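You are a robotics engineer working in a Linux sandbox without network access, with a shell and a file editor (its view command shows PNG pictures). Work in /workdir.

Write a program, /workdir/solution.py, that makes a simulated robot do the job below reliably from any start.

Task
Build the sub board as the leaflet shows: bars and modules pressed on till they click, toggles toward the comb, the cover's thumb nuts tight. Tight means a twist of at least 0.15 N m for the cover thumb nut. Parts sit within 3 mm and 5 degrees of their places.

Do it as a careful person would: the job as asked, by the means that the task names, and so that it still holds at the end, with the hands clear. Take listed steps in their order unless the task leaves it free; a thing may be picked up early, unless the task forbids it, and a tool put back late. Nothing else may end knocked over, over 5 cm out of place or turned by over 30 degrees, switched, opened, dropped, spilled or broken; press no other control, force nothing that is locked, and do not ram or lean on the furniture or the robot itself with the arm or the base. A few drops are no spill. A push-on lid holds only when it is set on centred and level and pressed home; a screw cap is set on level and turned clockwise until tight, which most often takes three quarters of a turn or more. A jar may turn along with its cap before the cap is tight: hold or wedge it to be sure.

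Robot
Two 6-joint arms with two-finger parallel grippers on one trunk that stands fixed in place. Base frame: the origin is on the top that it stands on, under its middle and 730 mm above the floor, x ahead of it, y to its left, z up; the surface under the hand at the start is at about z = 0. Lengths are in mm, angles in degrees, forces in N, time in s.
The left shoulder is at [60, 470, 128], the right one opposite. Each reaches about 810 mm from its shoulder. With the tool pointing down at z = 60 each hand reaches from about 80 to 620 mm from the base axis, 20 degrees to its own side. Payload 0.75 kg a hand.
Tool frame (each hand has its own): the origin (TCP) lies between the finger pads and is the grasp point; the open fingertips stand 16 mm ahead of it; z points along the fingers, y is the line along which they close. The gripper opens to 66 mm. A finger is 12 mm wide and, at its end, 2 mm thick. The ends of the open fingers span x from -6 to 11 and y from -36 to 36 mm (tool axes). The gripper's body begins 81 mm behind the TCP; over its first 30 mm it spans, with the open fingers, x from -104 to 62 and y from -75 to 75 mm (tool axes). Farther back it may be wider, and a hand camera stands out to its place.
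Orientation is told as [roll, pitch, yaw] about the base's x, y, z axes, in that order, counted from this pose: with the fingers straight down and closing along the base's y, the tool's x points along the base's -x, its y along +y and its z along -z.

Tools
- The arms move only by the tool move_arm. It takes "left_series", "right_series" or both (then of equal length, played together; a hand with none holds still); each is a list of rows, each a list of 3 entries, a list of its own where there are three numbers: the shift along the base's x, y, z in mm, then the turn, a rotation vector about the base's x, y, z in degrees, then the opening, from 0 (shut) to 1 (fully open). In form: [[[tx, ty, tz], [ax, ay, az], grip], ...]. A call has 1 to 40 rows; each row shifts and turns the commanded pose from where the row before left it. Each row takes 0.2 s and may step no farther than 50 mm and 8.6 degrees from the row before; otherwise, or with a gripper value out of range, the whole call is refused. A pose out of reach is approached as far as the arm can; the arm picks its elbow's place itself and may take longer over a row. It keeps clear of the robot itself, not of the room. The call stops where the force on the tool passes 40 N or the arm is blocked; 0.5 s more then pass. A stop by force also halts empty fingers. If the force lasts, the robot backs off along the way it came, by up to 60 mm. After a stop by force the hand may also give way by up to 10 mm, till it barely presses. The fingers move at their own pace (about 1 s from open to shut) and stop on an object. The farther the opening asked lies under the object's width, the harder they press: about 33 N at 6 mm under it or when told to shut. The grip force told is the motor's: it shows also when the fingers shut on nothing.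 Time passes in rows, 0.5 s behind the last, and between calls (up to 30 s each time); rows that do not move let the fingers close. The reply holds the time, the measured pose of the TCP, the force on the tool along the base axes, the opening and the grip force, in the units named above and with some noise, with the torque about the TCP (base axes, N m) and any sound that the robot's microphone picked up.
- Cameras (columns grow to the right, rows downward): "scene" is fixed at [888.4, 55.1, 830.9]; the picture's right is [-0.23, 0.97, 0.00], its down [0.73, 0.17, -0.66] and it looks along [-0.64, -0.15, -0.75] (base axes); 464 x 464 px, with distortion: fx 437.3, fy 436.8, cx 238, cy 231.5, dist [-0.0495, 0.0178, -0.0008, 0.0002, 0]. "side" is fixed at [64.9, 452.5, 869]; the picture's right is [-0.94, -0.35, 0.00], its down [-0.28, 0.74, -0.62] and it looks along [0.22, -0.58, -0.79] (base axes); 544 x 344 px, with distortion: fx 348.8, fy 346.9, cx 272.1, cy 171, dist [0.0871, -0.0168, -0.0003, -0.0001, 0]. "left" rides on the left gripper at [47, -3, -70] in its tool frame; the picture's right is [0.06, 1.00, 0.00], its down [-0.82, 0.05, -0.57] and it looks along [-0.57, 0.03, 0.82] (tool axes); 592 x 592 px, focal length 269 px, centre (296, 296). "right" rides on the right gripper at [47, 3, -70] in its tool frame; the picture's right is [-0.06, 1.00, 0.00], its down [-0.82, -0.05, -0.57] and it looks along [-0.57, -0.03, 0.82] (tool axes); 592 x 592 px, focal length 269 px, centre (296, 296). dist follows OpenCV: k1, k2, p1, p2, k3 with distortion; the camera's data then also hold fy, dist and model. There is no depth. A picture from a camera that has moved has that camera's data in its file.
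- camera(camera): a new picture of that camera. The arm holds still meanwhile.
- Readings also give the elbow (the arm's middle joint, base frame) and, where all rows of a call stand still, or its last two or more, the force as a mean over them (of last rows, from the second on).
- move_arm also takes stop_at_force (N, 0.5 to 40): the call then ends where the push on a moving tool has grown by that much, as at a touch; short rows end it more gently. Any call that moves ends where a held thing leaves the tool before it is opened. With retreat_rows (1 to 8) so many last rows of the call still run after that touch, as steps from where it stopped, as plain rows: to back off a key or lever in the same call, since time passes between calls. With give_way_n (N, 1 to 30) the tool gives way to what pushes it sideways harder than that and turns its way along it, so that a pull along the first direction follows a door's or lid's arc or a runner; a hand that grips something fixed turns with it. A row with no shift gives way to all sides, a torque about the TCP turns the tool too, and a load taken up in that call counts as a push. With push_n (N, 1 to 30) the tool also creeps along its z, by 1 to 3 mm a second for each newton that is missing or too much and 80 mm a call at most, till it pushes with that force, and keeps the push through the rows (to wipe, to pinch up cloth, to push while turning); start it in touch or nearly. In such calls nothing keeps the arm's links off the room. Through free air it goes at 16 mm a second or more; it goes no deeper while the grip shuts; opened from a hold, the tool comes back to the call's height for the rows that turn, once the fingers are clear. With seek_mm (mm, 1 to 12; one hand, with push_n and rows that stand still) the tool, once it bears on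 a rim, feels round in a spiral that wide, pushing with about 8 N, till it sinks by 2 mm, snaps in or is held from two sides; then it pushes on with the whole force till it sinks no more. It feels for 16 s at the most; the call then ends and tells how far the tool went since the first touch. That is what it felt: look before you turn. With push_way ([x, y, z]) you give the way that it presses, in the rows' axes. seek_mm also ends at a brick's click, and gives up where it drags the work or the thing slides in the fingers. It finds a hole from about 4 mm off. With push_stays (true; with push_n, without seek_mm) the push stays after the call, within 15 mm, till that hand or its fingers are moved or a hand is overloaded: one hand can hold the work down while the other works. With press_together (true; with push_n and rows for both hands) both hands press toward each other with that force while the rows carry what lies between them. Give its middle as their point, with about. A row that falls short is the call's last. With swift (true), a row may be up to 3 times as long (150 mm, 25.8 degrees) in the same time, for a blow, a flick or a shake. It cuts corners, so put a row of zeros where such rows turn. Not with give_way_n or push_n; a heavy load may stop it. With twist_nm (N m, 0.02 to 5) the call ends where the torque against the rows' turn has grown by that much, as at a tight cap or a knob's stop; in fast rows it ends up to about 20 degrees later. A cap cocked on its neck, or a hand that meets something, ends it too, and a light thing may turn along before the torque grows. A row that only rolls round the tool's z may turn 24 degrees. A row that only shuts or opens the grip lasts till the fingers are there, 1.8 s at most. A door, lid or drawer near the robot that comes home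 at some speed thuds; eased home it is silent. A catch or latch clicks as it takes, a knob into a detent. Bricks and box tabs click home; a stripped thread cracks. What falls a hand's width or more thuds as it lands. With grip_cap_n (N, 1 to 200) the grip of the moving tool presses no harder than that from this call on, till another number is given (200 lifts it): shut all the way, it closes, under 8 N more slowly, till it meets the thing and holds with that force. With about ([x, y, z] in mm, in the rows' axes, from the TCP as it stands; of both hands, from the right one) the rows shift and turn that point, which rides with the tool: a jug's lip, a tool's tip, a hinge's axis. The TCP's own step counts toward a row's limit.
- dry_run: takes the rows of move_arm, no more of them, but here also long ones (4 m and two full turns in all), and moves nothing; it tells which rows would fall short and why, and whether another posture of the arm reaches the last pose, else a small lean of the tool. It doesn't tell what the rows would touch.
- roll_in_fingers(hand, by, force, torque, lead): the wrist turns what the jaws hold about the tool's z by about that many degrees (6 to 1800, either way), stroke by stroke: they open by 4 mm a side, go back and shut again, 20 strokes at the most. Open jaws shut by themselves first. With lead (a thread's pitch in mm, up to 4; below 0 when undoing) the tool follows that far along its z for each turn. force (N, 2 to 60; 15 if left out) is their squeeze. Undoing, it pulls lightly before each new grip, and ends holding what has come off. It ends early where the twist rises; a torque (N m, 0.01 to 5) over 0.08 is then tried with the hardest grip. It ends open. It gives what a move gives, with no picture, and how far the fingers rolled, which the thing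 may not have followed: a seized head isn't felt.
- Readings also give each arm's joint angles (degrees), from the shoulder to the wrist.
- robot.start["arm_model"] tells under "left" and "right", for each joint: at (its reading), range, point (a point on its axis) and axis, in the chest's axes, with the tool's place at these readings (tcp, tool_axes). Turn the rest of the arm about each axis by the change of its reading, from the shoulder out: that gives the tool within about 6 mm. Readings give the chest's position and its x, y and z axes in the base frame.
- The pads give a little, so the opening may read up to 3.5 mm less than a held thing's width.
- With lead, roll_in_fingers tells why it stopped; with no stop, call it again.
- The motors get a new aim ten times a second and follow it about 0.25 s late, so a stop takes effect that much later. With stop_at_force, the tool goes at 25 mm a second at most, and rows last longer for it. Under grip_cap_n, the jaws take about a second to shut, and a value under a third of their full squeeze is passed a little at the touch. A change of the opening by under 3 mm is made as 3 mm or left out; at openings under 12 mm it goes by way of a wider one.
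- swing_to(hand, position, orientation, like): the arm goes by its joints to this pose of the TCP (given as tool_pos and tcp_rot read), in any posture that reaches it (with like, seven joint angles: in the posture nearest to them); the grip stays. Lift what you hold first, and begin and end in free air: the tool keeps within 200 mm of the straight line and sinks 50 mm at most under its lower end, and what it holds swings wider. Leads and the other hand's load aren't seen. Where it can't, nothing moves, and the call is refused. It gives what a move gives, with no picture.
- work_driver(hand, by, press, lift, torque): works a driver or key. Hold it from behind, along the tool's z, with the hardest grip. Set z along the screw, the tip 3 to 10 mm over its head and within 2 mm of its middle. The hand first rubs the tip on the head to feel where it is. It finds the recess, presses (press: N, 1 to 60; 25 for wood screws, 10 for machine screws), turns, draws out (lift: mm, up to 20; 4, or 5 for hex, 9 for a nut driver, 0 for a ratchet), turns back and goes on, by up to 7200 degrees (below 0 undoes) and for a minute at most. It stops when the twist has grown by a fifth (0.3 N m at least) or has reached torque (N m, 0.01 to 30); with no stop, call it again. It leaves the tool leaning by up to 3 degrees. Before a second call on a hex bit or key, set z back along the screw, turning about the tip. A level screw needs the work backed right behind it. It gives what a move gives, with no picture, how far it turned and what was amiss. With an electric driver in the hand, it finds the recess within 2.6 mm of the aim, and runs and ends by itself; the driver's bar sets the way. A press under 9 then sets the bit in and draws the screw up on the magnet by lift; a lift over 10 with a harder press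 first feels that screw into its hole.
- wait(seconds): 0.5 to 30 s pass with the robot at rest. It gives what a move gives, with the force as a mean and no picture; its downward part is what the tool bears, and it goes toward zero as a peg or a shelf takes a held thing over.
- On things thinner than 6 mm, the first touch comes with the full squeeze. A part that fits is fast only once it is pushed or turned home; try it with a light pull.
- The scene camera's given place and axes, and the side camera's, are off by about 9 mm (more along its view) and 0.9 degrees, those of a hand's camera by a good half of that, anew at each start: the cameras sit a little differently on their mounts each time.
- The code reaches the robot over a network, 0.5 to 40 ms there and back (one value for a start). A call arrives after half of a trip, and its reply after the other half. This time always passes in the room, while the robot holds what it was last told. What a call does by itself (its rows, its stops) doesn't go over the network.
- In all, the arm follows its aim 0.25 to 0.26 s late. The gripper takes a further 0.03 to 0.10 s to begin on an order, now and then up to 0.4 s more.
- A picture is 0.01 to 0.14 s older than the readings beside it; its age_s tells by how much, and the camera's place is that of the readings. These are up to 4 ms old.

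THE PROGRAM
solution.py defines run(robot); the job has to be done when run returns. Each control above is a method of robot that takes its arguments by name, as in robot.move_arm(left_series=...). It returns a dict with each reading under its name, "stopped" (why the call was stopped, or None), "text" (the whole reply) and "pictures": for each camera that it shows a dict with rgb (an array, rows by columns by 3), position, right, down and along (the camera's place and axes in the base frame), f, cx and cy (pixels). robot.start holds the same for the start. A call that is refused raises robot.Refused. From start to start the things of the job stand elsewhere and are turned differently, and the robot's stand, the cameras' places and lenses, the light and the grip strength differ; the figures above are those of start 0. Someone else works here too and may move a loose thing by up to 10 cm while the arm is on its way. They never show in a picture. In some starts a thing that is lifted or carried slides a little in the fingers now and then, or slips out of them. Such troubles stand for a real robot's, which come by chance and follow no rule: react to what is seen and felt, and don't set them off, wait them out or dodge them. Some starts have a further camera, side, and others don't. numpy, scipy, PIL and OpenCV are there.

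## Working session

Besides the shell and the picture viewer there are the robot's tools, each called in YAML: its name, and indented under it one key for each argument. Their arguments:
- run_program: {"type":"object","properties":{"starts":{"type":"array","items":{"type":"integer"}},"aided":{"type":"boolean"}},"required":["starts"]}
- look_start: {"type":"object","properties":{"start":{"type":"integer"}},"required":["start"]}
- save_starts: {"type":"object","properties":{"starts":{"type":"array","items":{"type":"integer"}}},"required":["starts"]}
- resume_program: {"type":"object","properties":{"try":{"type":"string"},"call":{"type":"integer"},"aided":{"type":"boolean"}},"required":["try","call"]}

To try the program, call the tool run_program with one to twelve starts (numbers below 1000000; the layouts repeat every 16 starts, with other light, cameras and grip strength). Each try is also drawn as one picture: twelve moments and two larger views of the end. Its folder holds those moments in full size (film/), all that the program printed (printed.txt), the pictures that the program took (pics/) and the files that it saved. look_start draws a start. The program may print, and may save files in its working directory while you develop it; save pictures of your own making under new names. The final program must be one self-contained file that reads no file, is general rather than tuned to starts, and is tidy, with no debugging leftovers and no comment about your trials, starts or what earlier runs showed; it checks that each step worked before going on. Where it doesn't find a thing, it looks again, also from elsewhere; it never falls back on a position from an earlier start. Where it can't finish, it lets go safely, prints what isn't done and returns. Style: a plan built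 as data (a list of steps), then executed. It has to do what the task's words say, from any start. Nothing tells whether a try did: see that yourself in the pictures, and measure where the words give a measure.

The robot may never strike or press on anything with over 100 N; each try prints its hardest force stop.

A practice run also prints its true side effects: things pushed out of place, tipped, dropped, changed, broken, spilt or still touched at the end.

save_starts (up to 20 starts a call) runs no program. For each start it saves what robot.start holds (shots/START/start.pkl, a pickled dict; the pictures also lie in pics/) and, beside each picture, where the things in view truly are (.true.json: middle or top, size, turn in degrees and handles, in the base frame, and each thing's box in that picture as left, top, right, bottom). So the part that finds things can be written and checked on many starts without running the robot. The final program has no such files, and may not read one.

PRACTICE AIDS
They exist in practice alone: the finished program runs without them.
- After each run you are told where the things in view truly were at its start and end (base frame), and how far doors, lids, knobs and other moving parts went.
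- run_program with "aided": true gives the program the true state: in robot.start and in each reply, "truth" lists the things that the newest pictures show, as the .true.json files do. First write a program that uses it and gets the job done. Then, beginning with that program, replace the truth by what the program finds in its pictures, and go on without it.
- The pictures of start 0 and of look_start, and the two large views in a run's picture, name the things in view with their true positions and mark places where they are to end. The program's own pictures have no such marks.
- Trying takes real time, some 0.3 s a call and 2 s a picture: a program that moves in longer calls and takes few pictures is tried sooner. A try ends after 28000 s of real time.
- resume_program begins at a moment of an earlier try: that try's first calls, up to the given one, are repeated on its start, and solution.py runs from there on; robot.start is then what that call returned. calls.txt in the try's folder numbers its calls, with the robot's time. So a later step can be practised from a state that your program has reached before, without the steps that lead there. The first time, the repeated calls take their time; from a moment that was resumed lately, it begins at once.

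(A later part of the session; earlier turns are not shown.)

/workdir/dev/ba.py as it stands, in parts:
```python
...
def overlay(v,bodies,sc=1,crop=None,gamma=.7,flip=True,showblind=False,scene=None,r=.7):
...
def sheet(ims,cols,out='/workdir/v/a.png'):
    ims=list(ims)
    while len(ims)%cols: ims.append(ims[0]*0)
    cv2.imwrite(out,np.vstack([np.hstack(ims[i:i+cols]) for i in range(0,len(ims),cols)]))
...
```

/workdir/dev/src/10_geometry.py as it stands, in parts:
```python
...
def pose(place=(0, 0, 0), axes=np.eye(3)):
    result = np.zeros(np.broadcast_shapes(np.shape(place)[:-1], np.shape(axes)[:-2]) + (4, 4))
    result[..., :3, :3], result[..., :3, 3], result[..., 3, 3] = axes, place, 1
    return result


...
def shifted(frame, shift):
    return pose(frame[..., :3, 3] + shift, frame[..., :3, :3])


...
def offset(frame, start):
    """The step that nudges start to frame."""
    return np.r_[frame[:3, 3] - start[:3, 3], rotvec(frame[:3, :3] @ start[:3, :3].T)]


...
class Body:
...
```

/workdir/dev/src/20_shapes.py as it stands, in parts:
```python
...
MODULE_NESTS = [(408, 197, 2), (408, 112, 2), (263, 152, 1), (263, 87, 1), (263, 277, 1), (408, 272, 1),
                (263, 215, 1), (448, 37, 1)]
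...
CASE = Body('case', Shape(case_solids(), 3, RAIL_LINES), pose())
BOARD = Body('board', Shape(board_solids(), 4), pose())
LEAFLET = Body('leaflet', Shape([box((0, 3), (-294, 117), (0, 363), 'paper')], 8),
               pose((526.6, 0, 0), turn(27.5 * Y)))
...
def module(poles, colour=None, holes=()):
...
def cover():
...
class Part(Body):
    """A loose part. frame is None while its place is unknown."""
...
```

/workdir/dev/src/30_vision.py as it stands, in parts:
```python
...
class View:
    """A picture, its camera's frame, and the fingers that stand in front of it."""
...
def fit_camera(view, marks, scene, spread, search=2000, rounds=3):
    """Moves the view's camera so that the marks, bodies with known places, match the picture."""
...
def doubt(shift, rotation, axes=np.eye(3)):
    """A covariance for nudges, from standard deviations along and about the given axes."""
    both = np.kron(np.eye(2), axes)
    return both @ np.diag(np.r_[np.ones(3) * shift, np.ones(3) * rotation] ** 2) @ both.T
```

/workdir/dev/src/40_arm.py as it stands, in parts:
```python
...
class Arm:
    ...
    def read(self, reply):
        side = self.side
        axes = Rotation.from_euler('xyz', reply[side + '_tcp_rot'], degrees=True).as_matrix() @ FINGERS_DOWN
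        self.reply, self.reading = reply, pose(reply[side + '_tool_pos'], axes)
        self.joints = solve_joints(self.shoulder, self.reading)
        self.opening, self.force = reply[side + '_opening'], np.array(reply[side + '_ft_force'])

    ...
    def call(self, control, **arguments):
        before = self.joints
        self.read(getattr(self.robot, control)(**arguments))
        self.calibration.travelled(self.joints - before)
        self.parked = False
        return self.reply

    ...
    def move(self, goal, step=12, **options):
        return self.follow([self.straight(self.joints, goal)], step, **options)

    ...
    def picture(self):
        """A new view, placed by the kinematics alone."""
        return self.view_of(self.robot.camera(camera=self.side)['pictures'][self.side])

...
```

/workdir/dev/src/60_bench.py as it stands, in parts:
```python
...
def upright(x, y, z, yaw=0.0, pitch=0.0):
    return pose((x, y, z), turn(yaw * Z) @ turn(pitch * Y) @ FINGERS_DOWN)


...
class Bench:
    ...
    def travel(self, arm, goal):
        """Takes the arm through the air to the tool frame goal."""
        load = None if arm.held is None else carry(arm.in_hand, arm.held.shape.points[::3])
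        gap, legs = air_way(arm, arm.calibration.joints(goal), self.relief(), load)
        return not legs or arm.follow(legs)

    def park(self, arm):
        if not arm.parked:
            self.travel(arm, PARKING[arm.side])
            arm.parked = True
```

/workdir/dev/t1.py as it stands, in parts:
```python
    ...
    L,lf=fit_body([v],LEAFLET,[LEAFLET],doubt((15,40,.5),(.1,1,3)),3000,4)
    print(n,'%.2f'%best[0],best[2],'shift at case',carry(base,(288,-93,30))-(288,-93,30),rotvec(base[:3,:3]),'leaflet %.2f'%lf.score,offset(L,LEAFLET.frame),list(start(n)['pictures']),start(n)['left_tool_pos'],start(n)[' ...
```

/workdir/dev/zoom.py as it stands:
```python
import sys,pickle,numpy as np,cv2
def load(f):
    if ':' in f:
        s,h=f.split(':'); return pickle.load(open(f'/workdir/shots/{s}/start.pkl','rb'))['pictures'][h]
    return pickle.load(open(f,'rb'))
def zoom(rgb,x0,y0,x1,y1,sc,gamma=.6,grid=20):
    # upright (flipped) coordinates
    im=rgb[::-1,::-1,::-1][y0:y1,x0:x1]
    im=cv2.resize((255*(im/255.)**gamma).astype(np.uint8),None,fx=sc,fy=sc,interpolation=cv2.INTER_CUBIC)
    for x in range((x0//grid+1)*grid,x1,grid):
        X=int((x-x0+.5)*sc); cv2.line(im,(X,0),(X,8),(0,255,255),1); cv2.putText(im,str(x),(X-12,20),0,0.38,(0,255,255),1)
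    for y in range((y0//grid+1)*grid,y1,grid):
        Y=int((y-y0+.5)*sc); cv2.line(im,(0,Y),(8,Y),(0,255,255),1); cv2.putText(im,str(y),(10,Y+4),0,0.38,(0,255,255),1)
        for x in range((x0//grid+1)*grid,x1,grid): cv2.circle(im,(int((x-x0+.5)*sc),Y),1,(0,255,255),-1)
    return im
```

```bash
cd /workdir/dev; cat src/50_plan.py src/60_bench.py
```

```text
# ----------------------------------------------------------------------------------------------
# Room to move: a map of heights, ways through the air, and routes of grasps
# ----------------------------------------------------------------------------------------------
@functools.lru_cache(maxsize=96)
def outline_heights(shape, frame_bytes):
    """The corner and the heights, mm by mm, of a shape seen from above."""
    body = Body('', shape, np.frombuffer(frame_bytes).reshape(4, 4))
    corners = body.corners()
    low, high = np.floor(corners.min(0)[:2]).astype(int), np.ceil(corners.max(0)[:2]).astype(int)
    xs, ys = np.arange(low[0], high[0] + 1.0), np.arange(low[1], high[1] + 1.0)
    eye = np.r_[(low + high) / 2 + 0.01, 1e5]
    heights = np.empty((len(xs), len(ys)), np.float32)
    for first in range(0, len(xs), 50):
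        x, y = np.meshgrid(xs[first:first + 50], ys, indexing='ij')
        rays = (np.c_[x.ravel(), y.ravel(), np.zeros(x.size)] - eye) / eye[2]
        heights[first:first + 50] = np.maximum(eye[2] - cast([body], eye, rays).depth, -500).reshape(x.shape)
    return low, heights


class Relief:
    """The heights of the table and of the bodies on it."""

    def __init__(self, bodies, low=(-120, -800), high=(840, 720)):
        self.low = np.array(low, int)
        self.heights = np.zeros(np.array(high, int) - self.low, np.float32)
        for body in bodies:
            corner, patch = outline_heights(body.shape, body.frame.tobytes())
            first = np.maximum(corner - self.low, 0)
            last = np.minimum(corner - self.low + patch.shape, self.heights.shape)
            if np.all(last > first):
                here = self.heights[first[0]:last[0], first[1]:last[1]]
                skip = first - (corner - self.low)
                np.maximum(here, patch[skip[0]:skip[0] + len(here), skip[1]:skip[1] + here.shape[1]], out=here)
        self.maps = {}

    def grown(self, radius):
        """The cell size and the map in which each height spreads by radius."""
        if radius not in self.maps:
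            cell = 1 if radius < 8 else 4
            heights = cv2.dilate(self.heights, np.ones((cell, cell), np.uint8), anchor=(0, 0))[::cell, ::cell]
            span = np.arange(-(radius // cell), radius // cell + 1)
            disc = (np.hypot(*np.meshgrid(span, span)) <= radius / cell + 0.3).astype(np.uint8)
            self.maps[radius] = cell, cv2.dilate(np.ascontiguousarray(heights), disc)
        return self.maps[radius]

    def under(self, points, radius=0):
        cell, heights = self.grown(radius)
        index = np.clip(((points[..., :2] - self.low + 0.5) / cell).astype(int), 0, np.array(heights.shape) - 1)
        return heights[index[..., 0], index[..., 1]]

    def gap(self, points, radius):
        """For each set of points, its least height over whatever stands within radius."""
        return (points[..., 2] - self.under(points, radius)).min(-1)

    def hand_gap(self, tools, openings, radii=(2, 5, 12)):
        """The height that the gripper has to spare at each of these tool frames."""
        gap = self.gap(carry_all(tools, HAND_SKIN), radii[2]) - 6
        for points, radius, margin in ((FINGER_END, radii[0], 0.3), (FINGER_SHANK, radii[1], 2)):
            for side in (1, -1):
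                aside = tools[:, None, :3, 1] * (side * np.reshape(openings, (-1, 1, 1)) / 2)
                gap = np.minimum(gap, self.gap(carry_all(tools, points * (1, side, 1)) + aside, radius) - margin)
        return gap

    def arm_gap(self, elbows, wrists):
        share = np.linspace(0, 0.8, 7)[:, None]
        return self.gap(wrists[:, None] + share * (elbows - wrists)[:, None], 44) - 40


def raised(arm, joints, height):
    """The joint angles of a way straight up, as far as the arm reaches, till the tool is at height."""
    tool = arm.calibration.rough_linkage(joints)[0]
    read = linkage(arm.shoulder, joints)[0]
    path = solve_joints(arm.shoulder, line(read, shifted(read, max(height - tool[2, 3], 0) * Z), 16))
    good = np.cumprod(joint_room(path) > min(joint_room(joints) - 1, -2)).astype(bool)
    return np.vstack([joints, path[good][1:]])


def air_way(arm, end, relief, load):
    """Legs from where the arm is to the joint angles end: up, across and down. load rides with the tool."""
    best = None
    for height in range(40, 361, 20):
        up, down = raised(arm, arm.joints, height), raised(arm, end, height)[::-1]
        across = np.linspace(up[-1], down[0], 12 + int(np.abs(down[0] - up[-1]).max() / 2))
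        tools, elbows, wrists = arm.calibration.rough_linkage(across)
        gap = min(relief.hand_gap(tools, arm.opening, (12, 12, 24)).min(), relief.arm_gap(elbows, wrists).min())
        if load is not None:
            gap = min(gap, relief.gap(carry_all(tools, load), 12).min())
        legs = [leg for leg in (up, across, down) if np.abs(leg[-1] - leg[0]).max() > 0.02]
        if best is None or gap > best[0] + 1:
            best = gap, legs
        if gap > 22:
            break
    return best


Grasps = namedtuple('Grasps', 'frames widths costs groups pinches')
Leg = namedtuple('Leg', 'arm grasp width pinch target')
APPROACH_GAP = 5.0
LEG_COST = 10.0


def list_grasps(kind):
    """Every tool frame, in the part's frame, that takes one of its pinches. Twins share a group."""
    rows = []
    for number, pinch in enumerate(kind.pinches):
        first = -Z if abs(pinch.axis[2]) < 0.5 else X
        for group, (degrees, side) in enumerate(itertools.product(range(0, 360, 15), (1, -1))):
            along, across = turn(degrees * pinch.axis) @ first, side * pinch.axis
            pad = (0 if kind.twins is ANY_WAY and degrees == 0 else PAD_X, 0, TIP - PAD_DEPTH)
            frame = pose(pinch.point, np.c_[np.cross(across, along), across, along]) @ inverse(pose(pad))
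            rows += [(twin @ frame, pinch.width, pinch.cost, 48 * number + group, number) for twin in kind.twins]
    return Grasps(*[np.array(column) for column in zip(*rows)])


def resting(kind, down, place=(0, 0, 0), yaw=0.0):
    """The frame of a part that rests with this direction down, its middle over place."""
    axes = turn(yaw * Z) @ swing(down, -Z)
    middle = axes @ kind.shape.middle
    return pose(np.array(place, float) - (middle[0], middle[1], (kind.shape.points @ axes[2]).min()), axes)


def open_grasps(kind, grasps, frame):
    """The grasps whose fingers can come straight down beside the part as it lies."""
    tools = frame @ grasps.frames
    rows = np.flatnonzero((angle(tools[:, :3, 2], -Z) < 66) & (np.abs(tools[:, 2, 1]) < 0.36))
    if len(rows):
        lifted = shifted(frame, 300 * Z - frame[:3, 3])
        own = Relief([Body('', kind.shape, lifted)], (-200, -200), (200, 200))
        wide = grasps.widths[rows] + 2 * APPROACH_GAP
        rows = rows[own.hand_gap(lifted @ grasps.frames[rows], wide, (1, 3, 12)) > 0]
    return rows


def grasp_costs(arm, relief, tools, widths, final=False):
    """How awkward each tool frame is for the arm: infinite where it cannot be."""
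    joints = arm.calibration.rough_joints(tools)
    room = np.minimum(joint_room(joints), joint_room(arm.calibration.rough_joints(shifted(tools, 35 * Z))))
    cost = np.full(len(tools), np.inf)
    rows = np.flatnonzero(room > 2)
    if len(rows):
        tools, widths = tools[rows], widths[rows]
        wide = widths + (6 if final else 2 * APPROACH_GAP)
        free = np.minimum(relief.hand_gap(tools, wide, (0, 2, 12) if final else (2, 5, 12)),
                          relief.arm_gap(*arm.calibration.rough_linkage(joints[rows])[1:])) > 0
        rows, tools, wide = rows[free], tools[free], wide[free]
    if len(rows):
        tilt = angle(tools[:, :3, 2], -Z)
        cost[rows] = ((tilt / (7.5 if final else 40)) ** 2 + 3 * (tools[:, 2, 1] / 0.2) ** 2
                      + 4 * np.exp(-room[rows] / 8) + np.abs(joints[rows, 5]) / 150 + np.abs(joints[rows, 3]) / 90
                      + 3 * (relief.hand_gap(tools, wide, (4, 12, 24)) < 0))
    return cost


def free_spots(relief, radius, area, count=12):
    """Level, open places on the table or the board, well apart, the roomiest first."""
    x, y = np.meshgrid(np.arange(area[0][0], area[0][1], 10.0), np.arange(area[1][0], area[1][1], 10.0))
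    spots = np.c_[x.ravel(), y.ravel(), np.zeros(x.size)]
    spots[:, 2] = relief.under(spots)
    reach = int(radius) + 6
    inside = np.minimum(spots[:, :2] - (BOARD_X[0], BOARD_Y[0]), (BOARD_X[1], BOARD_Y[1]) - spots[:, :2]).min(1)
    level = np.where(inside > 0, (inside > reach) & (np.abs(spots[:, 2] - BOARD_TOP) < 0.5), spots[:, 2] < 0.5)
    spots = spots[level & (relief.under(spots, reach) < spots[:, 2] + 0.5)]
    crowding = sum(np.minimum(relief.under(spots, reach + more) - spots[:, 2], 60) for more in (12, 32, 60, 92))
    chosen = []
    for spot in spots[np.argsort(crowding, kind='stable')]:
        if len(chosen) < count and all(np.linalg.norm(spot - other) > 75 for other in chosen):
            chosen.append(spot)
    return chosen


def plan_route(part, goal, arms, relief, area, barred=()):
    """The cheapest chain of grasps and set-downs that brings the part to its goal; its first leg, and cost."""
    kind, grasps = part.kind, list_grasps(part.kind)
    groups = grasps.groups.max() + 1

    def costs(frames, rows, final=False):
        """For each frame, arm and group of grasps: the least cost, and the grasp that has it."""
        table, choice = np.full((len(frames), len(arms), groups), np.inf), np.zeros((len(frames), len(arms), groups), int)
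        tools = (frames[:, None] @ grasps.frames[rows]).reshape(-1, 4, 4)
        for a, arm in enumerate(arms):
            cost = grasp_costs(arm, relief, tools, np.tile(grasps.widths[rows], len(frames)), final)
            cost = cost.reshape(len(frames), -1) + grasps.costs[rows] / 2
            for column, row in enumerate(rows):
                better = cost[:, column] < table[:, a, grasps.groups[row]]
                table[better, a, grasps.groups[row]] = cost[better, column]
                choice[better, a, grasps.groups[row]] = row
        return table.reshape(len(frames), -1), choice.reshape(len(frames), -1)

    start, start_choice = costs(part.frame[None], open_grasps(kind, grasps, part.frame))
    for side, tool in barred:
        alike = np.abs(part.frame @ grasps.frames[start_choice[0]] - tool)[:, :3, :3].max((1, 2)) < 0.2
        start[0, alike & np.repeat([arm.side == side for arm in arms], groups)] += 6
    rows = open_grasps(kind, grasps, goal)
    finish, finish_choice = costs(goal[None], rows[grasps.pinches[rows] == 0], True)
    frames, table, choice, extra = [goal], finish, finish_choice, [0.0]
    if (start + finish).min() > LEG_COST:
        spots = free_spots(relief, np.hypot(*(kind.shape.bounds[1] - kind.shape.middle)[:2]), area)
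        for down, cost in kind.rests:
            if cost is not None and spots:
                yaws = (0,) if kind.twins is ANY_WAY and down[2] else range(0, 360, 30)
                places = np.array([resting(kind, down, spot, yaw) for spot in spots for yaw in yaws])
                more = costs(places, open_grasps(kind, grasps, places[0]))
                frames, extra = frames + list(places), extra + [cost] * len(places)
                table, choice = np.vstack([table, more[0]]), np.vstack([choice, more[1]])
    to_go = np.r_[0, np.full(len(frames) - 1, np.inf)]
    for _ in range(4):
        holding = (table + to_go[:, None]).min(0) + LEG_COST
        to_go[1:] = np.minimum(to_go, (table + holding).min(1) + extra)[1:]
    totals = start + table + to_go[:, None] + LEG_COST
    place, column = np.unravel_index(totals.argmin(), totals.shape)
    if not np.isfinite(totals[place, column]):
        return None, np.inf
    taken, left = start_choice[0, column], choice[place, column]
    target = frames[place] @ grasps.frames[left] @ inverse(grasps.frames[taken])
    leg = Leg(arms[column // groups], grasps.frames[taken], grasps.widths[taken], grasps.pinches[taken], target)
    return leg._replace(target=(target, place == 0)), totals[place, column]
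# ----------------------------------------------------------------------------------------------
# The bench: both arms, and what is known of the things between them
# ----------------------------------------------------------------------------------------------
class Trouble(Exception):
    pass


def upright(x, y, z, yaw=0.0, pitch=0.0):
    return pose((x, y, z), turn(yaw * Z) @ turn(pitch * Y) @ FINGERS_DOWN)


PARKING = {'left': upright(260, 400, 260), 'right': upright(300, -480, 260)}
SURVEY = {'left': [upright(240, 130, 190, -20), upright(400, 180, 190), upright(300, 280, 180, -60)],
          'right': [upright(260, -100, 190), upright(410, -110, 170, 20, 8), upright(370, -380, 200, 0, 8),
                    upright(210, -500, 170, -20, 8), upright(190, -280, 170, 20, 8)]}


class Bench:
    def __init__(self, robot, parts):
        self.robot, self.parts = robot, parts
        self.leaflet = LEAFLET.moved(LEAFLET.frame)
        base = self.place_overview(robot.start['pictures']['scene'])
        self.arms = {side: Arm(robot, side, base) for side in ('left', 'right')}
        self.table, self.stand = Body('table', TABLE, base), Body('stand', STAND, base)
        for side, arm in self.arms.items():
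            arm.find_mount([(View(robot.start['pictures'][side], None), arm.opening)])

    def nested(self):
        return [part.moved(part.nest) for part in self.parts if part.nest is not None]

    def place_overview(self, picture):
        """Finds the kit in the fixed camera's picture. Gives the robot's base in the kit's frame."""
        given = pose(picture['position'], np.c_[picture['right'], picture['down'], picture['along']])
        view, marks = View(picture, given), [CASE, BOARD] + self.nested()
        spread, fits = doubt((9, 9, 16), 0.9, given[:3, :3]), []
        for shift in (0, -45, 45, -90, 90):
            view.frame = shifted(given, shift * Y)
            fits.append((fit_camera(view, marks, marks, spread + doubt((8, 16, 0), 0), 3000, 4).score, view.frame))
        self.overview = max(fits, key=lambda fit: fit[0])[1]
        centre = pose((CASE_X, CASE_Y, BOARD_TOP))
        lever = np.eye(6)
        lever[:3, 3:] = RAD * np.cross(np.eye(3), centre[:3, 3] - given[:3, 3]).T
        slide = doubt((10, 60, 0), (0, 0, 0.5))
        step = slide @ np.linalg.solve(slide + lever @ spread @ lever.T,
                                       offset(self.overview @ inverse(given) @ centre, centre))
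        return nudged(centre, step) @ inverse(centre)

    def bodies(self, without=None):
        parts = [part for part in self.parts if part.frame is not None and part is not without]
        return [CASE, BOARD, self.leaflet, self.stand] + parts

    def relief(self, without=None):
        return Relief([body for body in self.bodies(without) if all(body is not a.held for a in self.arms.values())])

    def travel(self, arm, goal):
        """Takes the arm through the air to the tool frame goal."""
        load = None if arm.held is None else carry(arm.in_hand, arm.held.shape.points[::3])
        gap, legs = air_way(arm, arm.calibration.joints(goal), self.relief(), load)
        return not legs or arm.follow(legs)

    def park(self, arm):
        if not arm.parked:
            self.travel(arm, PARKING[arm.side])
            arm.parked = True
```

```bash
cd /workdir/dev; cat debug.py build.sh lib.py x1.py; ls ../runs/009_start106 ../runs/009_start106/*/ | head -60; cat ../runs/009_start106/log.txt | head -60
```

```text
# ======================= DEV ONLY =======================
import pickle, traceback, time
np.set_printoptions(precision=2, suppress=True, linewidth=200)
class Recorder:
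    def __init__(s, robot):
        s._r = robot; s.start = robot.start; s.Refused = robot.Refused; s.log = [('start', {}, s._pack(robot.start))]
    def _pack(s, r):
        r = dict(r); r['pictures'] = {k: dict(p, rgb=cv2.imencode('.jpg', np.asarray(p['rgb']), [1, 98, cv2.IMWRITE_JPEG_SAMPLING_FACTOR, cv2.IMWRITE_JPEG_SAMPLING_FACTOR_444])[1]) for k, p in r.get('pictures', {}).items()}
        return r
    def __getattr__(s, name):
        def f(**kw):
            r = getattr(s._r, name)(**kw); s.log.append((name, kw, s._pack(r))); return r
        return f
REC = None
_LOG = []
def dbg(*a):
    _LOG.append(f'[{len(REC.log) - 1 if REC else 0}] ' + ' '.join(f'{x:.2f}' if isinstance(x, (float, np.floating)) else str(x) for x in a))
def run(robot):
    global REC
    REC = Recorder(robot); t = time.process_time()
    try: main(REC)
    except Exception: dbg(traceback.format_exc()); print(traceback.format_exc()[-600:])
    finally:
        dbg('cpu', time.process_time() - t)
        pickle.dump(REC.log, open('replay.pkl', 'wb')); open('log.txt', 'w').write('\n'.join(_LOG) + '\n')
#!/bin/bash
# build.sh [experiment.py]: dev build with recorder; build.sh final: the plain program
cd /workdir/dev
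join() { first=1; for f in "$@"; do [ $first = 1 ] || printf '\n\n'; first=0; cat $f; done; }
if [ "$1" = final ]; then join src/*.py > ../solution.py
else (join src/*.py; echo; echo "main = globals().get('run')"; cat debug.py; [ -f hooks.py ] && cat hooks.py; [ -n "$1" ] && cat "$@") > ../solution.py; fi
cd ..; python3 -c "import solution" && wc -l solution.py
import sys,glob,pickle,os,time
for _f in sorted(glob.glob('/workdir/dev/src/*.py')): exec(compile(open(_f).read(),_f,'exec'))
np.set_printoptions(precision=2,suppress=True,linewidth=220)
_s=open('/workdir/dev/ba.py').read(); exec(_s[_s.index('def overlay'):_s.index('class Par')])
def start(n): return pickle.load(open(f'/workdir/shots/{n}/start.pkl','rb'))
def main(robot):
    spec=[(2,'red',[]),(2,'black',[-9]),(1,'yellow',[0]),(1,'blue',[0]),(1,'blue',[0]),(1,'orange',[0]),(1,'green',[0]),(1,None,[])]
    parts=[Part(str(i),module(*s),(x,y,15)) for i,(s,(x,y,_)) in enumerate(zip(spec,MODULE_NESTS))]
    b=Bench(robot,parts); out=[]
    dbg('base',offset(b.stand.frame,pose()))
    for side in ('left','right'):
        arm=b.arms[side]; dbg('mount',offset(arm.mount,nominal_mount(side)))
        if side=='left' and b.arms['right'].tool()[1,3]>-300: b.park(b.arms['right'])
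        for T in SURVEY[side]:
            b.travel(arm,T); v=arm.picture(); F=v.frame; marks=[CASE,BOARD]+b.nested()
            fit=arm.locate(v,marks,marks); dbg(side,v.located,fit.score,fit.support,offset(v.frame,F),'miss',offset(arm.tool(),T))
            out.append((side,len(robot.log)-1,v.frame,v.blinds,v.located,arm.joints))
        dbg(arm.calibration.state.reshape(5,6)); b.park(arm)
    robot.camera(camera='scene'); out.append(('scene',len(robot.log)-1,b.overview,(),True,None))
    pickle.dump((out,b.stand.frame),open('views.pkl','wb'))
../runs/009_start106:
calls.txt
film
film.png
log.txt
pics
printed.txt
replay.pkl
solution.py
views.pkl

../runs/009_start106/film/:
00_0s.png
01_5s.png
02_5s.png
03_12s.png
04_18s.png
05_18s.png
06_24s.png
07_24s.png
08_29s.png
09_31s.png
10_31s.png
11_31s.png

../runs/009_start106/pics/:
000_left.json
000_left.png
000_right.json
000_right.png
000_scene.json
000_scene.png
000_side.json
000_side.png
004_left.json
004_left.png
006_left.json
006_left.png
009_left.json
009_left.png
013_right.json
013_right.png
015_right.json
015_right.png
018_right.json
018_right.png
020_right.json
020_right.png
023_right.json
023_right.png
025_scene.json
025_scene.png
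[0] base [ -6.72 -55.49   0.     0.     0.    -0.12]
[0] mount [-4.73  2.36  8.   -0.19 -0.14 -0.03]
[3] left True 0.65 1387.17 [ 8.56  9.78  0.38  0.77  1.6  -0.94] miss [ 8.43  9.32 -4.26  0.89  1.67 -0.56]
[5] left True 0.45 918.74 [ 0.58  0.5   0.51 -0.23  0.02 -0.03] miss [ 0.69  1.65  2.17  0.11  0.21 -0.51]
[7] left True 0.60 1145.48 [ 0.48  0.04  0.49 -0.03  0.11 -0.01] miss [ 0.51 -1.55 -0.1   0.04 -0.61 -0.18]
[7] [[ 0.59  0.27 -0.02 -0.89  1.3   1.3 ]
 [ 0.   -0.02 -0.01  0.01 -0.01  0.  ]
 [ 7.73  6.79  0.86 -0.04  0.01 -0.2 ]
 [-0.13  0.19 -0.13  0.07  0.03  0.15]
 [ 0.1   0.02  0.17 -0.03  0.04 -0.01]]
[8] mount [ 4.32 -2.15 -4.31 -0.5  -0.42  0.31]
[10] right True 0.65 414.96 [14.64 -0.24 -0.7  -3.4   0.44  0.34] miss [14.98 -6.86 -0.35 -3.39  0.37  0.5 ]
[12] right False 0.13 399.46 [0. 0. 0. 0. 0. 0.] miss [ 0.13 -2.68  2.78  0.57 -0.52 -0.26]
[14] right True 0.68 327.30 [ 5.12  4.28  4.29  0.43 -0.68  0.08] miss [13.82  6.56 12.22  0.89 -2.3  -0.1 ]
[16] right False 0.37 131.95 [0. 0. 0. 0. 0. 0.] miss [ 1.22 -1.53  1.78  0.05 -0.49  0.26]
[18] right True 0.67 453.89 [-0.67 -0.01 -4.68 -0.52  0.5   0.18] miss [ 2.18  7.36 -1.46  0.51  0.24 -0.04]
[18] [[-0.2   0.03  0.3  -0.12  2.47  0.14]
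 [ 0.   -0.02 -0.11 -0.46 -0.03  0.  ]
 [16.45 -1.11 -1.59 -0.61 -0.48  0.89]
 [-0.27  0.33  0.53  0.13 -0.1   0.02]
 [-0.59 -0.19 -1.35 -0.05  0.15  0.16]]
[20] cpu 5.62
```

```bash
cd /workdir/dev; python3 - <<'E'
s=open('ba.py').read(); print(s[s.index('def overlay'):s.index('class Par')])
E
cat >> lib.py <<'E'
def unpack(p): return dict(p,rgb=cv2.imdecode(p['rgb'],1))
def replay(d): return pickle.load(open(f'/workdir/runs/{d}/replay.pkl','rb'))
def rundir(pat): return os.path.basename(sorted(glob.glob(f'/workdir/runs/{pat}'))[-1])
E
cat > t2.py <<'E'
exec(open('lib.py').read())
d='009_start106'; R=replay(d); out,base=pickle.load(open(f'../runs/{d}/views.pkl','rb'))
for side,i,frame,bl,loc,j in out: print(side,i,loc,frame[:3,3])
E
python3 t2.py; grep -A30 -i "start 10\b" ../truth_all.txt | head -40
```

```text
def overlay(v,bodies,sc=1,crop=None,gamma=.7,flip=True,showblind=False,scene=None,r=.7):
    im=(255*(np.clip(v.rgb,0,255)/255)**gamma).astype(np.uint8)[:,:,::-1].copy()
    if showblind:
        g=np.mgrid[0:im.shape[0],0:im.shape[1]].reshape(2,-1).T[:,::-1].astype(float); m=np.isfinite(v.blind_depth(g)).reshape(im.shape[:2]).astype(np.uint8)
        im[(cv2.dilate(m,np.ones((3,3),np.uint8))-m)>0]=(255,0,255)
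    pts=[v.project(carry(b.frame,seen_edges(v,b,scene or bodies,5000).points))[0] for b in bodies]
    H,W=im.shape[:2]
    if flip: im=im[::-1,::-1]; pts=[np.array([W-1,H-1])-p for p in pts]
    x0,y0,x1,y1=crop or (0,0,W,H)
    pad=600; im=cv2.copyMakeBorder(np.ascontiguousarray(im),pad,pad,pad,pad,0)[y0+pad:y1+pad,x0+pad:x1+pad]
    im=cv2.resize(im,None,fx=sc,fy=sc,interpolation=cv2.INTER_CUBIC)
    for i,P in enumerate(pts):
        for p in P: cv2.circle(im,tuple(np.int32(((p-[x0,y0]+.5)*sc-.5)*16)),int(16*r),[(0,0,255),(0,255,0),(255,0,255),(0,255,255),(255,255,0)][i%5],-1,cv2.LINE_AA,4)
    cv2.putText(im,getattr(v,'name','').split('/')[-1][:4],(3,14),0,.5,(0,255,255),1)
    return im
def closeup(v,point,radius,size=400,bodies=(),**kw):
    p,d=v.project(np.array(point,float)); p=v.size-1-p; R=max(10,int(radius*v.focal/d)); x,y=int(p[0]),int(p[1])
    return cv2.resize(overlay(v,bodies,size/(2*R),(x-R,y-R,x+R,y+R),**kw),(size,size))
def sheet(ims,cols,out='/workdir/v/a.png'):
    ims=list(ims)
    while len(ims)%cols: ims.append(ims[0]*0)
    cv2.imwrite(out,np.vstack([np.hstack(ims[i:i+cols]) for i in range(0,len(ims),cols)]))

left 3 True [210.08 152.76 249.04]
left 5 True [358.27 181.28 254.33]
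left 7 True [278.07 315.1  241.7 ]
right 10 True [ 223.77 -102.09  263.92]
right 12 False [ 370.63 -126.48  253.08]
right 14 True [ 339.86 -373.67  291.37]
right 16 False [ 172.35 -487.    252.25]
right 18 True [ 153.74 -286.51  249.28]
scene 20 True [ 947.54 -398.95  685.11]
== start 10 16
   blank module [448, 87, 51] [17, 82, 72] -90 0 [15, 87] 
   cable entry [127, -164, 12] [36, 11, 23] 62 0 [0, 23] 
   cable entry [132, -330, 12] [36, 11, 23] -137 0 [0, 23] 
   cable entry [228, -435, 27] [36, 11, 23] -144 0 [15, 38] 
   comb busbar [426, -130, 22] [104, 25, 23] 97 23 [7, 38] 
   cover thumb nut [163, -249, 9] [25, 25, 17] 10 0 [0, 17] 
   earth bar [483, -106, 28] [70, 14, 26] -90 0 [15, 41] 
   earth leakage breaker [474, 163, 33] [35, 82, 80] 83 90 [15, 50] 
   main switch [339, 212, 55] [35, 82, 80] 0 0 [15, 95] 
   neutral bar [417, -16, 22] [70, 14, 26] -115 90 [15, 29] 
   six amp breaker [263, 265, 55] [17, 82, 80] -90 0 [15, 95] 
   sub board cover [408, -323, 43] [235, 180, 55] -90 0 [15, 70] 
   ten amp breaker [408, 322, 55] [17, 82, 80] -90 0 [15, 95] 
   twenty amp breaker [263, 137, 55] [17, 82, 80] -90 0 [15, 95] 
   twenty amp breaker [263, 327, 55] [17, 82, 80] -90 0 [15, 95] 
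   twenty five amp breaker [263, 202, 55] [17, 82, 80] -90 0 [15, 95] 
== start 11 16
   blank module [448, 87, 51] [17, 82, 72] -90 0 [15, 87] 
   cable entry [161, -294, 6] [36, 11, 23] -104 90 [0, 11] 
   cable entry [190, -398, 27] [36, 11, 23] -123 0 [15, 38] 
   cable entry [233, -475, 20] [36, 11, 23] 85 37 [0, 40] 
   comb busbar [427, -63, 30] [104, 25, 23] -90 0 [18, 41] 
   cover thumb nut [261, -205, 24] [25, 25, 17] -28 0 [15, 32] 
   earth bar [490, -43, 22] [70, 14, 26] 85 90 [15, 29] 
   earth leakage breaker [408, 162, 55] [35, 82, 80] -90 0 [15, 95] 
   main switch [502, 242, 33] [35, 82, 80] 5 90 [15, 50] 
   neutral bar [462, 49, 22] [70, 14, 26] 5 90 [15, 29] 
   six amp breaker [263, 265, 55] [17, 82, 80] -90 0 [15, 95] 
   sub board cover [408, -323, 43] [235, 180, 55] -90 0 [15, 70] 
   ten amp breaker [408, 322, 55] [17, 82, 80] -90 0 [15, 95] 
```

```bash
cd /workdir/dev; cat > t2.py <<'E'
exec(open('lib.py').read())
d='009_start106'; R=replay(d); out,base=pickle.load(open(f'../runs/{d}/views.pkl','rb'))
ims=[]
for side,i,frame,bl,loc,j in out[3:7]:
    v=View(unpack(R[i+0][2]['pictures'][side]) if side in R[i][2]['pictures'] else unpack(R[i+1][2]['pictures'][side]),frame,bl)
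    ims.append(overlay(v,[CASE,BOARD,LEAFLET],1,showblind=True))
sheet(ims,2)
E
python3 t2.py
```

```text
(no output)
```

View /workdir/v/a.png

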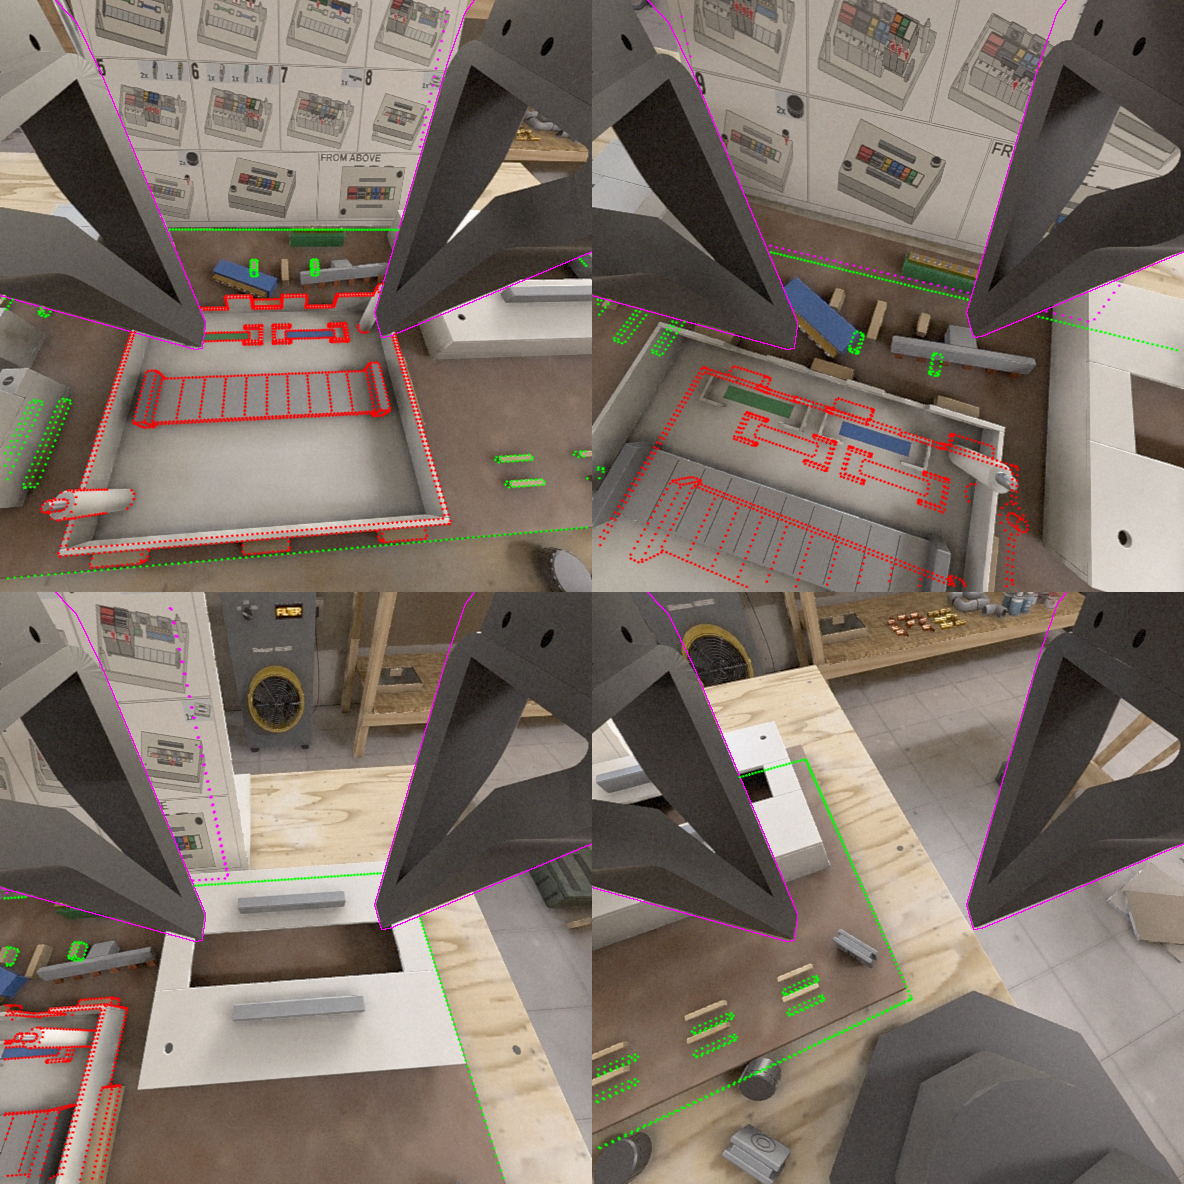

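```bash
cd /workdir/dev; cat > t2.py <<'E'
exec(open('lib.py').read())
d='009_start106'; R=replay(d); out,base=pickle.load(open(f'../runs/{d}/views.pkl','rb'))
for i in range(8,20):
    n,k,r=R[i]; print(i,n,r['time'],r['right_tool_pos'],r['right_tcp_rot'],r['right_joint angles'],r['stopped'],r['right_ft_force'],[ (p['position'],p.get('age_s')) for p in r['pictures'].values()])
print(R[11][2]['text'])
E
python3 t2.py; cat ../runs/009_start106/calls.txt | cut -c1-200
```

```text
8 move_arm 15.3 [307.2, -423.4, 257.6] [-0.2, 0.1, 0.2] [10.8, -20.0, 0.0, 104.8, -0.2, 95.3, 10.6] None [4.4, 0.6, 1.3] []
9 move_arm 18.4 [267.8, -46.5, 190.4] [0.0, -0.1, 0.3] [63.9, 22.9, 0.0, 65.3, 0.0, 91.7, 63.5] None [-4.1, -9.2, -2.4] []
1 5.3 s move_arm
2 7.0 s move_arm
3 7.1 s camera
4 9.7 s move_arm
5 9.7 s camera
6 12.4 s move_arm
7 12.4 s camera
8 15.3 s move_arm
9 18.4 s move_arm
10 18.4 s camera
11 20.8 s move_arm
12 20.9 s camera
13 23.6 s move_arm
14 23.6 s camera
15 26.0 s move_arm
16 26.0 s camera
17 28.6 s move_arm
18 28.7 s camera
19 31.2 s move_arm
20 31.2 s cameraTraceback (most recent call last):
  File "/workdir/dev/t2.py", line 4, in <module>
    n,k,r=R[i]; print(i,n,r['time'],r['right_tool_pos'],r['right_tcp_rot'],r['right_joint angles'],r['stopped'],r['right_ft_force'],[ (p['position'],p.get('age_s')) for p in r['pictures'].values()])
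                          ~^^^^^^^^
KeyError: 'time'
```

```bash
cd /workdir/dev; cat > t2.py <<'E'
exec(open('lib.py').read())
d='009_start106'; R=replay(d); out,base=pickle.load(open(f'../runs/{d}/views.pkl','rb'))
for i in range(8,20):
    n,k,r=R[i]
    if n=='camera': 
        p=r['pictures']['right']; print(i,n,p['position'],p['along'],p.get('age_s'), list(r) if i==10 else '', list(p) if i==10 else '')
    else: print(i,n,r['time'],r['right_tool_pos'],r['right_tcp_rot'],r['right_joint angles'],r['stopped'],r['right_ft_force'])
print(R[11][2]['text'])
for side,i,frame,bl,loc,j in out: print(side,i,loc,frame[:3,3],frame[:3,2],j)
print(base)
E
python3 t2.py
```

```text
8 move_arm 15.3 [307.2, -423.4, 257.6] [-0.2, 0.1, 0.2] [10.8, -20.0, 0.0, 104.8, -0.2, 95.3, 10.6] None [4.4, 0.6, 1.3]
9 move_arm 18.4 [267.8, -46.5, 190.4] [0.0, -0.1, 0.3] [63.9, 22.9, 0.0, 65.3, 0.0, 91.7, 63.5] None [-4.1, -9.2, -2.4]
10 camera [219.8 -44.6 259.9] [ 0.58 -0.03 -0.82] 0.037 ['stopped', 'text', 'taken', 'truth', 'pictures'] ['position', 'right', 'down', 'along', 'f', 'cx', 'cy', 'age_s', 'rgb']
11 move_arm 20.8 [405.6, -51.8, 174.3] [2.9, 5.1, 20.0] [48.6, 52.1, 0.0, 16.9, 5.5, 114.1, 30.8] None [-6.6, -6.2, -1.7]
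12 camera [366.7 -66.8 247.8] [ 0.47  0.18 -0.87] 0.055  
13 move_arm 23.6 [379.0, -319.6, 206.9] [2.8, 4.0, -0.4] [22.9, 0.5, 0.0, 93.6, 4.2, 88.5, 23.1] None [8.6, 4.2, 3.1]
14 camera [ 336.  -320.5  279.6] [ 0.51  0.   -0.86] 0.028  
15 move_arm 26.0 [206.4, -448.0, 165.0] [1.8, 6.4, -20.1] [2.9, -36.7, 0.0, 134.5, 4.1, 87.5, 22.7] None [4.8, 0.4, 4.5]
16 camera [ 169.4 -434.9  239.7] [ 0.45 -0.17 -0.88] 0.046  
17 move_arm 28.6 [185.4, -211.5, 169.3] [3.3, 6.1, 19.5] [59.6, -10.8, 0.0, 113.5, 6.6, 79.9, 38.9] None [-2.8, -6.1, -3.0]
18 camera [ 147.8 -226.8  243.8] [ 0.45  0.18 -0.88] 0.049  
19 move_arm 31.2 [295.9, -425.5, 265.1] [1.4, -3.5, -0.2] [10.0, -24.5, 0.0, 107.1, 0.8, 93.8, 10.3] None [0.8, 0.8, -4.0]
time: 20.8
left_tool_pos: [258.0, 449.8, 259.3]
left_tcp_rot: [0.8, -1.9, 0.9]
left_ft_force: [-0.9, -0.4, -3.6]
left_wrist_torque: [0.06, -0.15, 0.02]
left_opening: 66.0
left_grasp_force: 0.1
left_joint angles: [6.9, -31.1, 0.0, 112.8, -1.1, 96.6, 7.6]
left_elbow: [-42.9, 481.9, 416.1]
right_tool_pos: [405.6, -51.8, 174.3]
right_tcp_rot: [2.9, 5.1, 20.0]
right_ft_force: [-6.6, -6.2, -1.7]
right_wrist_torque: [0.1, -0.19, -0.11]
right_opening: 66.0
right_grasp_force: 0.0
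right_joint angles: [48.6, 52.1, 0.0, 16.9, 5.5, 114.1, 30.8]
right_elbow: [241.1, -264.9, 265.2]
right joints allow a turn about the tool's z of: [140.0, -200.0]
chest position: [-0.1, 0.0, 128.0]
chest axes: [[1.0, 0.0, 0.0], [0.0, 1.0, 0.0], [0.0, 0.0, 1.0]]
left 3 True [210.08 152.76 249.04] [ 0.53 -0.15 -0.84] [-56.54  -2.86 101.33   0.02  81.66 -37.04]
left 5 True [358.27 181.28 254.33] [ 0.57  0.03 -0.82] [-35.78  10.56  83.09   1.03  85.12 -36.46]
left 7 True [278.07 315.1  241.7 ] [ 0.33 -0.48 -0.82] [-31.72 -15.52 115.68   1.38  77.68  27.19]
right 10 True [ 223.77 -102.09  263.92] [ 0.57 -0.07 -0.82] [63.9  22.83 65.45 -0.09 91.67 63.6 ]
right 12 False [ 370.63 -126.48  253.08] [ 0.45  0.13 -0.88] [ 48.6   51.37  18.21   5.43 113.41  30.76]
right 14 True [ 339.86 -373.67  291.37] [ 0.49 -0.02 -0.87] [22.89  0.4  93.73  4.15 88.44 23.18]
right 16 False [ 172.35 -487.    252.25] [ 0.43 -0.18 -0.88] [  2.93 -36.85 134.62   4.16  87.42  22.76]
right 18 True [ 153.74 -286.51  249.28] [ 0.44  0.14 -0.89] [ 59.64 -10.82 113.58   6.56  79.84  39.01]
scene 20 True [ 947.54 -398.95  685.11] [-0.75  0.28 -0.59] None
[[  1.     0.     0.    -6.72]
 [ -0.     1.     0.   -55.49]
 [  0.     0.     1.     0.  ]
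 [  0.     0.     0.     1.  ]]
```

```bash
cd /workdir/dev; cat > t2.py <<'E'
exec(open('lib.py').read())
d='009_start106'; R=replay(d); out,base=pickle.load(open(f'../runs/{d}/views.pkl','rb'))
cov=Body('cover',cover().shape,pose((408,-373,15)))
ims=[]
for side,i,frame,bl,loc,j in out[:8]:
    p=R[i][2]['pictures'][side]
    given=base@pose(p['position'], np.c_[p['right'], p['down'], p['along']])
    v=View(unpack(p),frame,bl); best=None
    for dz in (0,-15,-30):
        v.frame=shifted(frame,dz*Z)
        fit=fit_camera(v,[CASE,BOARD,cov],[CASE,BOARD,cov],doubt(10,2),8000,5)
        if best is None or fit.score>best[0].score: best=fit,v.frame
    v.frame=best[1]
    print(side,i,j,'%.2f %d'%(best[0].score,best[0].support),offset(v.frame,given))
    if side=='right': ims.append(overlay(v,[CASE,BOARD,LEAFLET,cov],1,showblind=True))
sheet(ims[1:],2)
E
python3 t2.py
```

```text
left 3 [-56.54  -2.86 101.33   0.02  81.66 -37.04] 0.51 350 [14.44  9.84 -7.92  0.88  1.64 -0.98]
left 5 [-35.78  10.56  83.09   1.03  85.12 -36.46] 0.61 380 [12.22 12.38 -8.37 -0.02  1.7  -1.01]
left 7 [-31.72 -15.52 115.68   1.38  77.68  27.19] 0.57 457 [12.58  5.59 -9.06  0.02  1.68 -0.83]
right 10 [63.9  22.83 65.45 -0.09 91.67 63.6 ] 0.68 518 [11.12 -1.3   4.14 -3.09  0.21 -0.07]
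right 12 [ 48.6   51.37  18.21   5.43 113.41  30.76] 0.83 464 [  6.31  -5.71 -19.77  -7.37   5.41  -0.38]
right 14 [22.89  0.4  93.73  4.15 88.44 23.18] 0.80 641 [11.62  3.35 11.43 -1.53  1.37  0.23]
right 16 [  2.93 -36.85 134.62   4.16  87.42  22.76] 0.78 264 [ 7.35  5.78  7.05 -1.16  2.74  0.3 ]
right 18 [ 59.64 -10.82 113.58   6.56  79.84  39.01] 0.70 618 [12.71 -3.75  5.37 -2.92  0.73  0.45]
```

```bash
cd /workdir/dev; cat > x2.py <<'E'
def main(robot):
    spec=[(2,'red',[]),(2,'black',[-9]),(1,'yellow',[0]),(1,'blue',[0]),(1,'blue',[0]),(1,'orange',[0]),(1,'green',[0]),(1,None,[])]
    parts=[Part(str(i),module(*s),(x,y,15)) for i,(s,(x,y,_)) in enumerate(zip(spec,MODULE_NESTS))]
    b=Bench(robot,parts); out=[]
    b.park(b.arms['left']); arm=b.arms['right']
    def snap():
        v=arm.picture(); out.append(('right',len(robot.log)-1,v.frame,v.blinds,False,arm.joints))
    seq=[(250,-200,170,0,0),(290,-150,170,0,0),(330,-130,170,0,0),(360,-120,170,0,0),(385,-115,170,0,0),(400,-115,170,0,0),(385,-115,170,0,0),(360,-120,170,0,0),(330,-130,170,0,0),(290,-150,170,0,0),(250,-200,170,0,0),
         (290,-150,170,0,15),(290,-150,170,0,-15),(290,-150,170,0,0),(290,-150,120,0,0),(290,-150,220,0,0),(290,-150,170,60,0),(290,-150,170,-30,0),(380,-200,170,90,0),(400,-110,170,20,8),(400,-110,130,20,-15),(300,-300,170,70,0),(200,-250,170,50,0)]
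    for k,s in enumerate(seq):
        b.travel(arm,upright(*s)) if k==0 else arm.move(upright(*s),30)
        snap()
        if k in (5,19): arm.call('wait',seconds=2); snap()
    pickle.dump((out,b.stand.frame,arm.mount),open('views.pkl','wb'))
E
./build.sh x2.py
```

```text
1325 solution.py
```

run_program:
  starts: [106,107]
  aided: true

```text
start 106: the program ran to its end; ended at 51 s after 51 calls; force stops 1, the hardest at 40 N; side effects: none; picture: runs/010_start106/film.png
truly, at the start (base frame, mm): comb busbar middle [426.0, -130.0, 22.0], turned 97.0 degrees; cable entry middle [127.0, -164.0, 12.0], turned 62.0 degrees; cable entry middle [132.0, -330.0, 12.0], turned -137.0 degrees; cable entry middle [228.0, -435.0, 27.0], turned -144.0 degrees; sub board cover middle [408.0, -323.0, 43.0], turned -90.0 degrees; main switch middle [339.0, 212.0, 55.0], turned 0.0 degrees; earth leakage breaker middle [474.0, 163.0, 33.0], turned 83.0 degrees; twenty five amp breaker middle [263.0, 202.0, 55.0], turned -90.0 degrees; twenty amp breaker middle [263.0, 327.0, 55.0], turned -90.0 degrees; twenty amp breaker middle [263.0, 137.0, 55.0], turned -90.0 degrees; ten amp breaker middle [408.0, 322.0, 55.0], turned -90.0 degrees; six amp breaker middle [263.0, 265.0, 55.0], turned -90.0 degrees; blank module middle [448.0, 87.0, 51.0], turned -90.0 degrees; earth bar middle [483.0, -106.0, 28.0], turned -90.0 degrees; neutral bar middle [417.0, -16.0, 22.0], turned -115.0 degrees; cover thumb nut middle [163.0, -249.0, 9.0], turned 10.0 degrees
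truly, at the end (base frame, mm): comb busbar middle [426.0, -130.0, 22.0], turned 97.0 degrees; cable entry middle [127.0, -164.0, 12.0], turned 62.0 degrees; cable entry middle [132.0, -330.0, 12.0], turned -137.0 degrees; cable entry middle [228.0, -435.0, 27.0], turned -144.0 degrees; sub board cover middle [408.0, -323.0, 43.0], turned -90.0 degrees; main switch middle [339.0, 212.0, 55.0], turned 0.0 degrees; earth leakage breaker middle [474.0, 163.0, 33.0], turned 83.0 degrees; twenty five amp breaker middle [263.0, 202.0, 55.0], turned -90.0 degrees; twenty amp breaker middle [263.0, 327.0, 55.0], turned -90.0 degrees; twenty amp breaker middle [263.0, 137.0, 55.0], turned -90.0 degrees; ten amp breaker middle [408.0, 322.0, 55.0], turned -90.0 degrees; six amp breaker middle [263.0, 265.0, 55.0], turned -90.0 degrees; blank module middle [448.0, 87.0, 51.0], turned -90.0 degrees; earth bar middle [483.0, -106.0, 28.0], turned -90.0 degrees; neutral bar middle [417.0, -16.0, 22.0], turned -115.0 degrees; cover thumb nut middle [163.0, -249.0, 9.0], turned 10.0 degrees

start 107: the program ran to its end; ended at 53 s after 51 calls; force stops 0; side effects: none; picture: runs/010_start107/film.png
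truly, at the start (base frame, mm): comb busbar middle [427.0, -63.0, 30.0], turned -90.0 degrees; cable entry middle [161.0, -294.0, 6.0], turned -104.0 degrees; cable entry middle [233.0, -475.0, 20.0], turned 85.0 degrees; cable entry middle [190.0, -398.0, 27.0], turned -123.0 degrees; sub board cover middle [408.0, -323.0, 43.0], turned -90.0 degrees; main switch middle [502.0, 242.0, 33.0], turned 5.0 degrees; earth leakage breaker middle [408.0, 162.0, 55.0], turned -90.0 degrees; twenty five amp breaker middle [263.0, 202.0, 55.0], turned -90.0 degrees; twenty amp breaker middle [263.0, 327.0, 55.0], turned -90.0 degrees; twenty amp breaker middle [263.0, 137.0, 55.0], turned -90.0 degrees; ten amp breaker middle [408.0, 322.0, 55.0], turned -90.0 degrees; six amp breaker middle [263.0, 265.0, 55.0], turned -90.0 degrees; blank module middle [448.0, 87.0, 51.0], turned -90.0 degrees; earth bar middle [490.0, -43.0, 22.0], turned 85.0 degrees; neutral bar middle [462.0, 49.0, 22.0], turned 5.0 degrees; cover thumb nut middle [261.0, -205.0, 24.0], turned -28.0 degrees
truly, at the end (base frame, mm): comb busbar middle [427.0, -63.0, 30.0], turned -90.0 degrees; cable entry middle [161.0, -294.0, 6.0], turned -104.0 degrees; cable entry middle [233.0, -475.0, 20.0], turned 85.0 degrees; cable entry middle [190.0, -398.0, 27.0], turned -123.0 degrees; sub board cover middle [408.0, -323.0, 43.0], turned -90.0 degrees; main switch middle [502.0, 242.0, 33.0], turned 5.0 degrees; earth leakage breaker middle [408.0, 162.0, 55.0], turned -90.0 degrees; twenty five amp breaker middle [263.0, 202.0, 55.0], turned -90.0 degrees; twenty amp breaker middle [263.0, 327.0, 55.0], turned -90.0 degrees; twenty amp breaker middle [263.0, 137.0, 55.0], turned -90.0 degrees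; ten amp breaker middle [408.0, 322.0, 55.0], turned -90.0 degrees; six amp breaker middle [263.0, 265.0, 55.0], turned -90.0 degrees; blank module middle [448.0, 87.0, 51.0], turned -90.0 degrees; earth bar middle [490.0, -43.0, 22.0], turned 85.0 degrees; neutral bar middle [462.0, 49.0, 22.0], turned 5.0 degrees; cover thumb nut middle [261.0, -205.0, 24.0], turned -28.0 degrees
```

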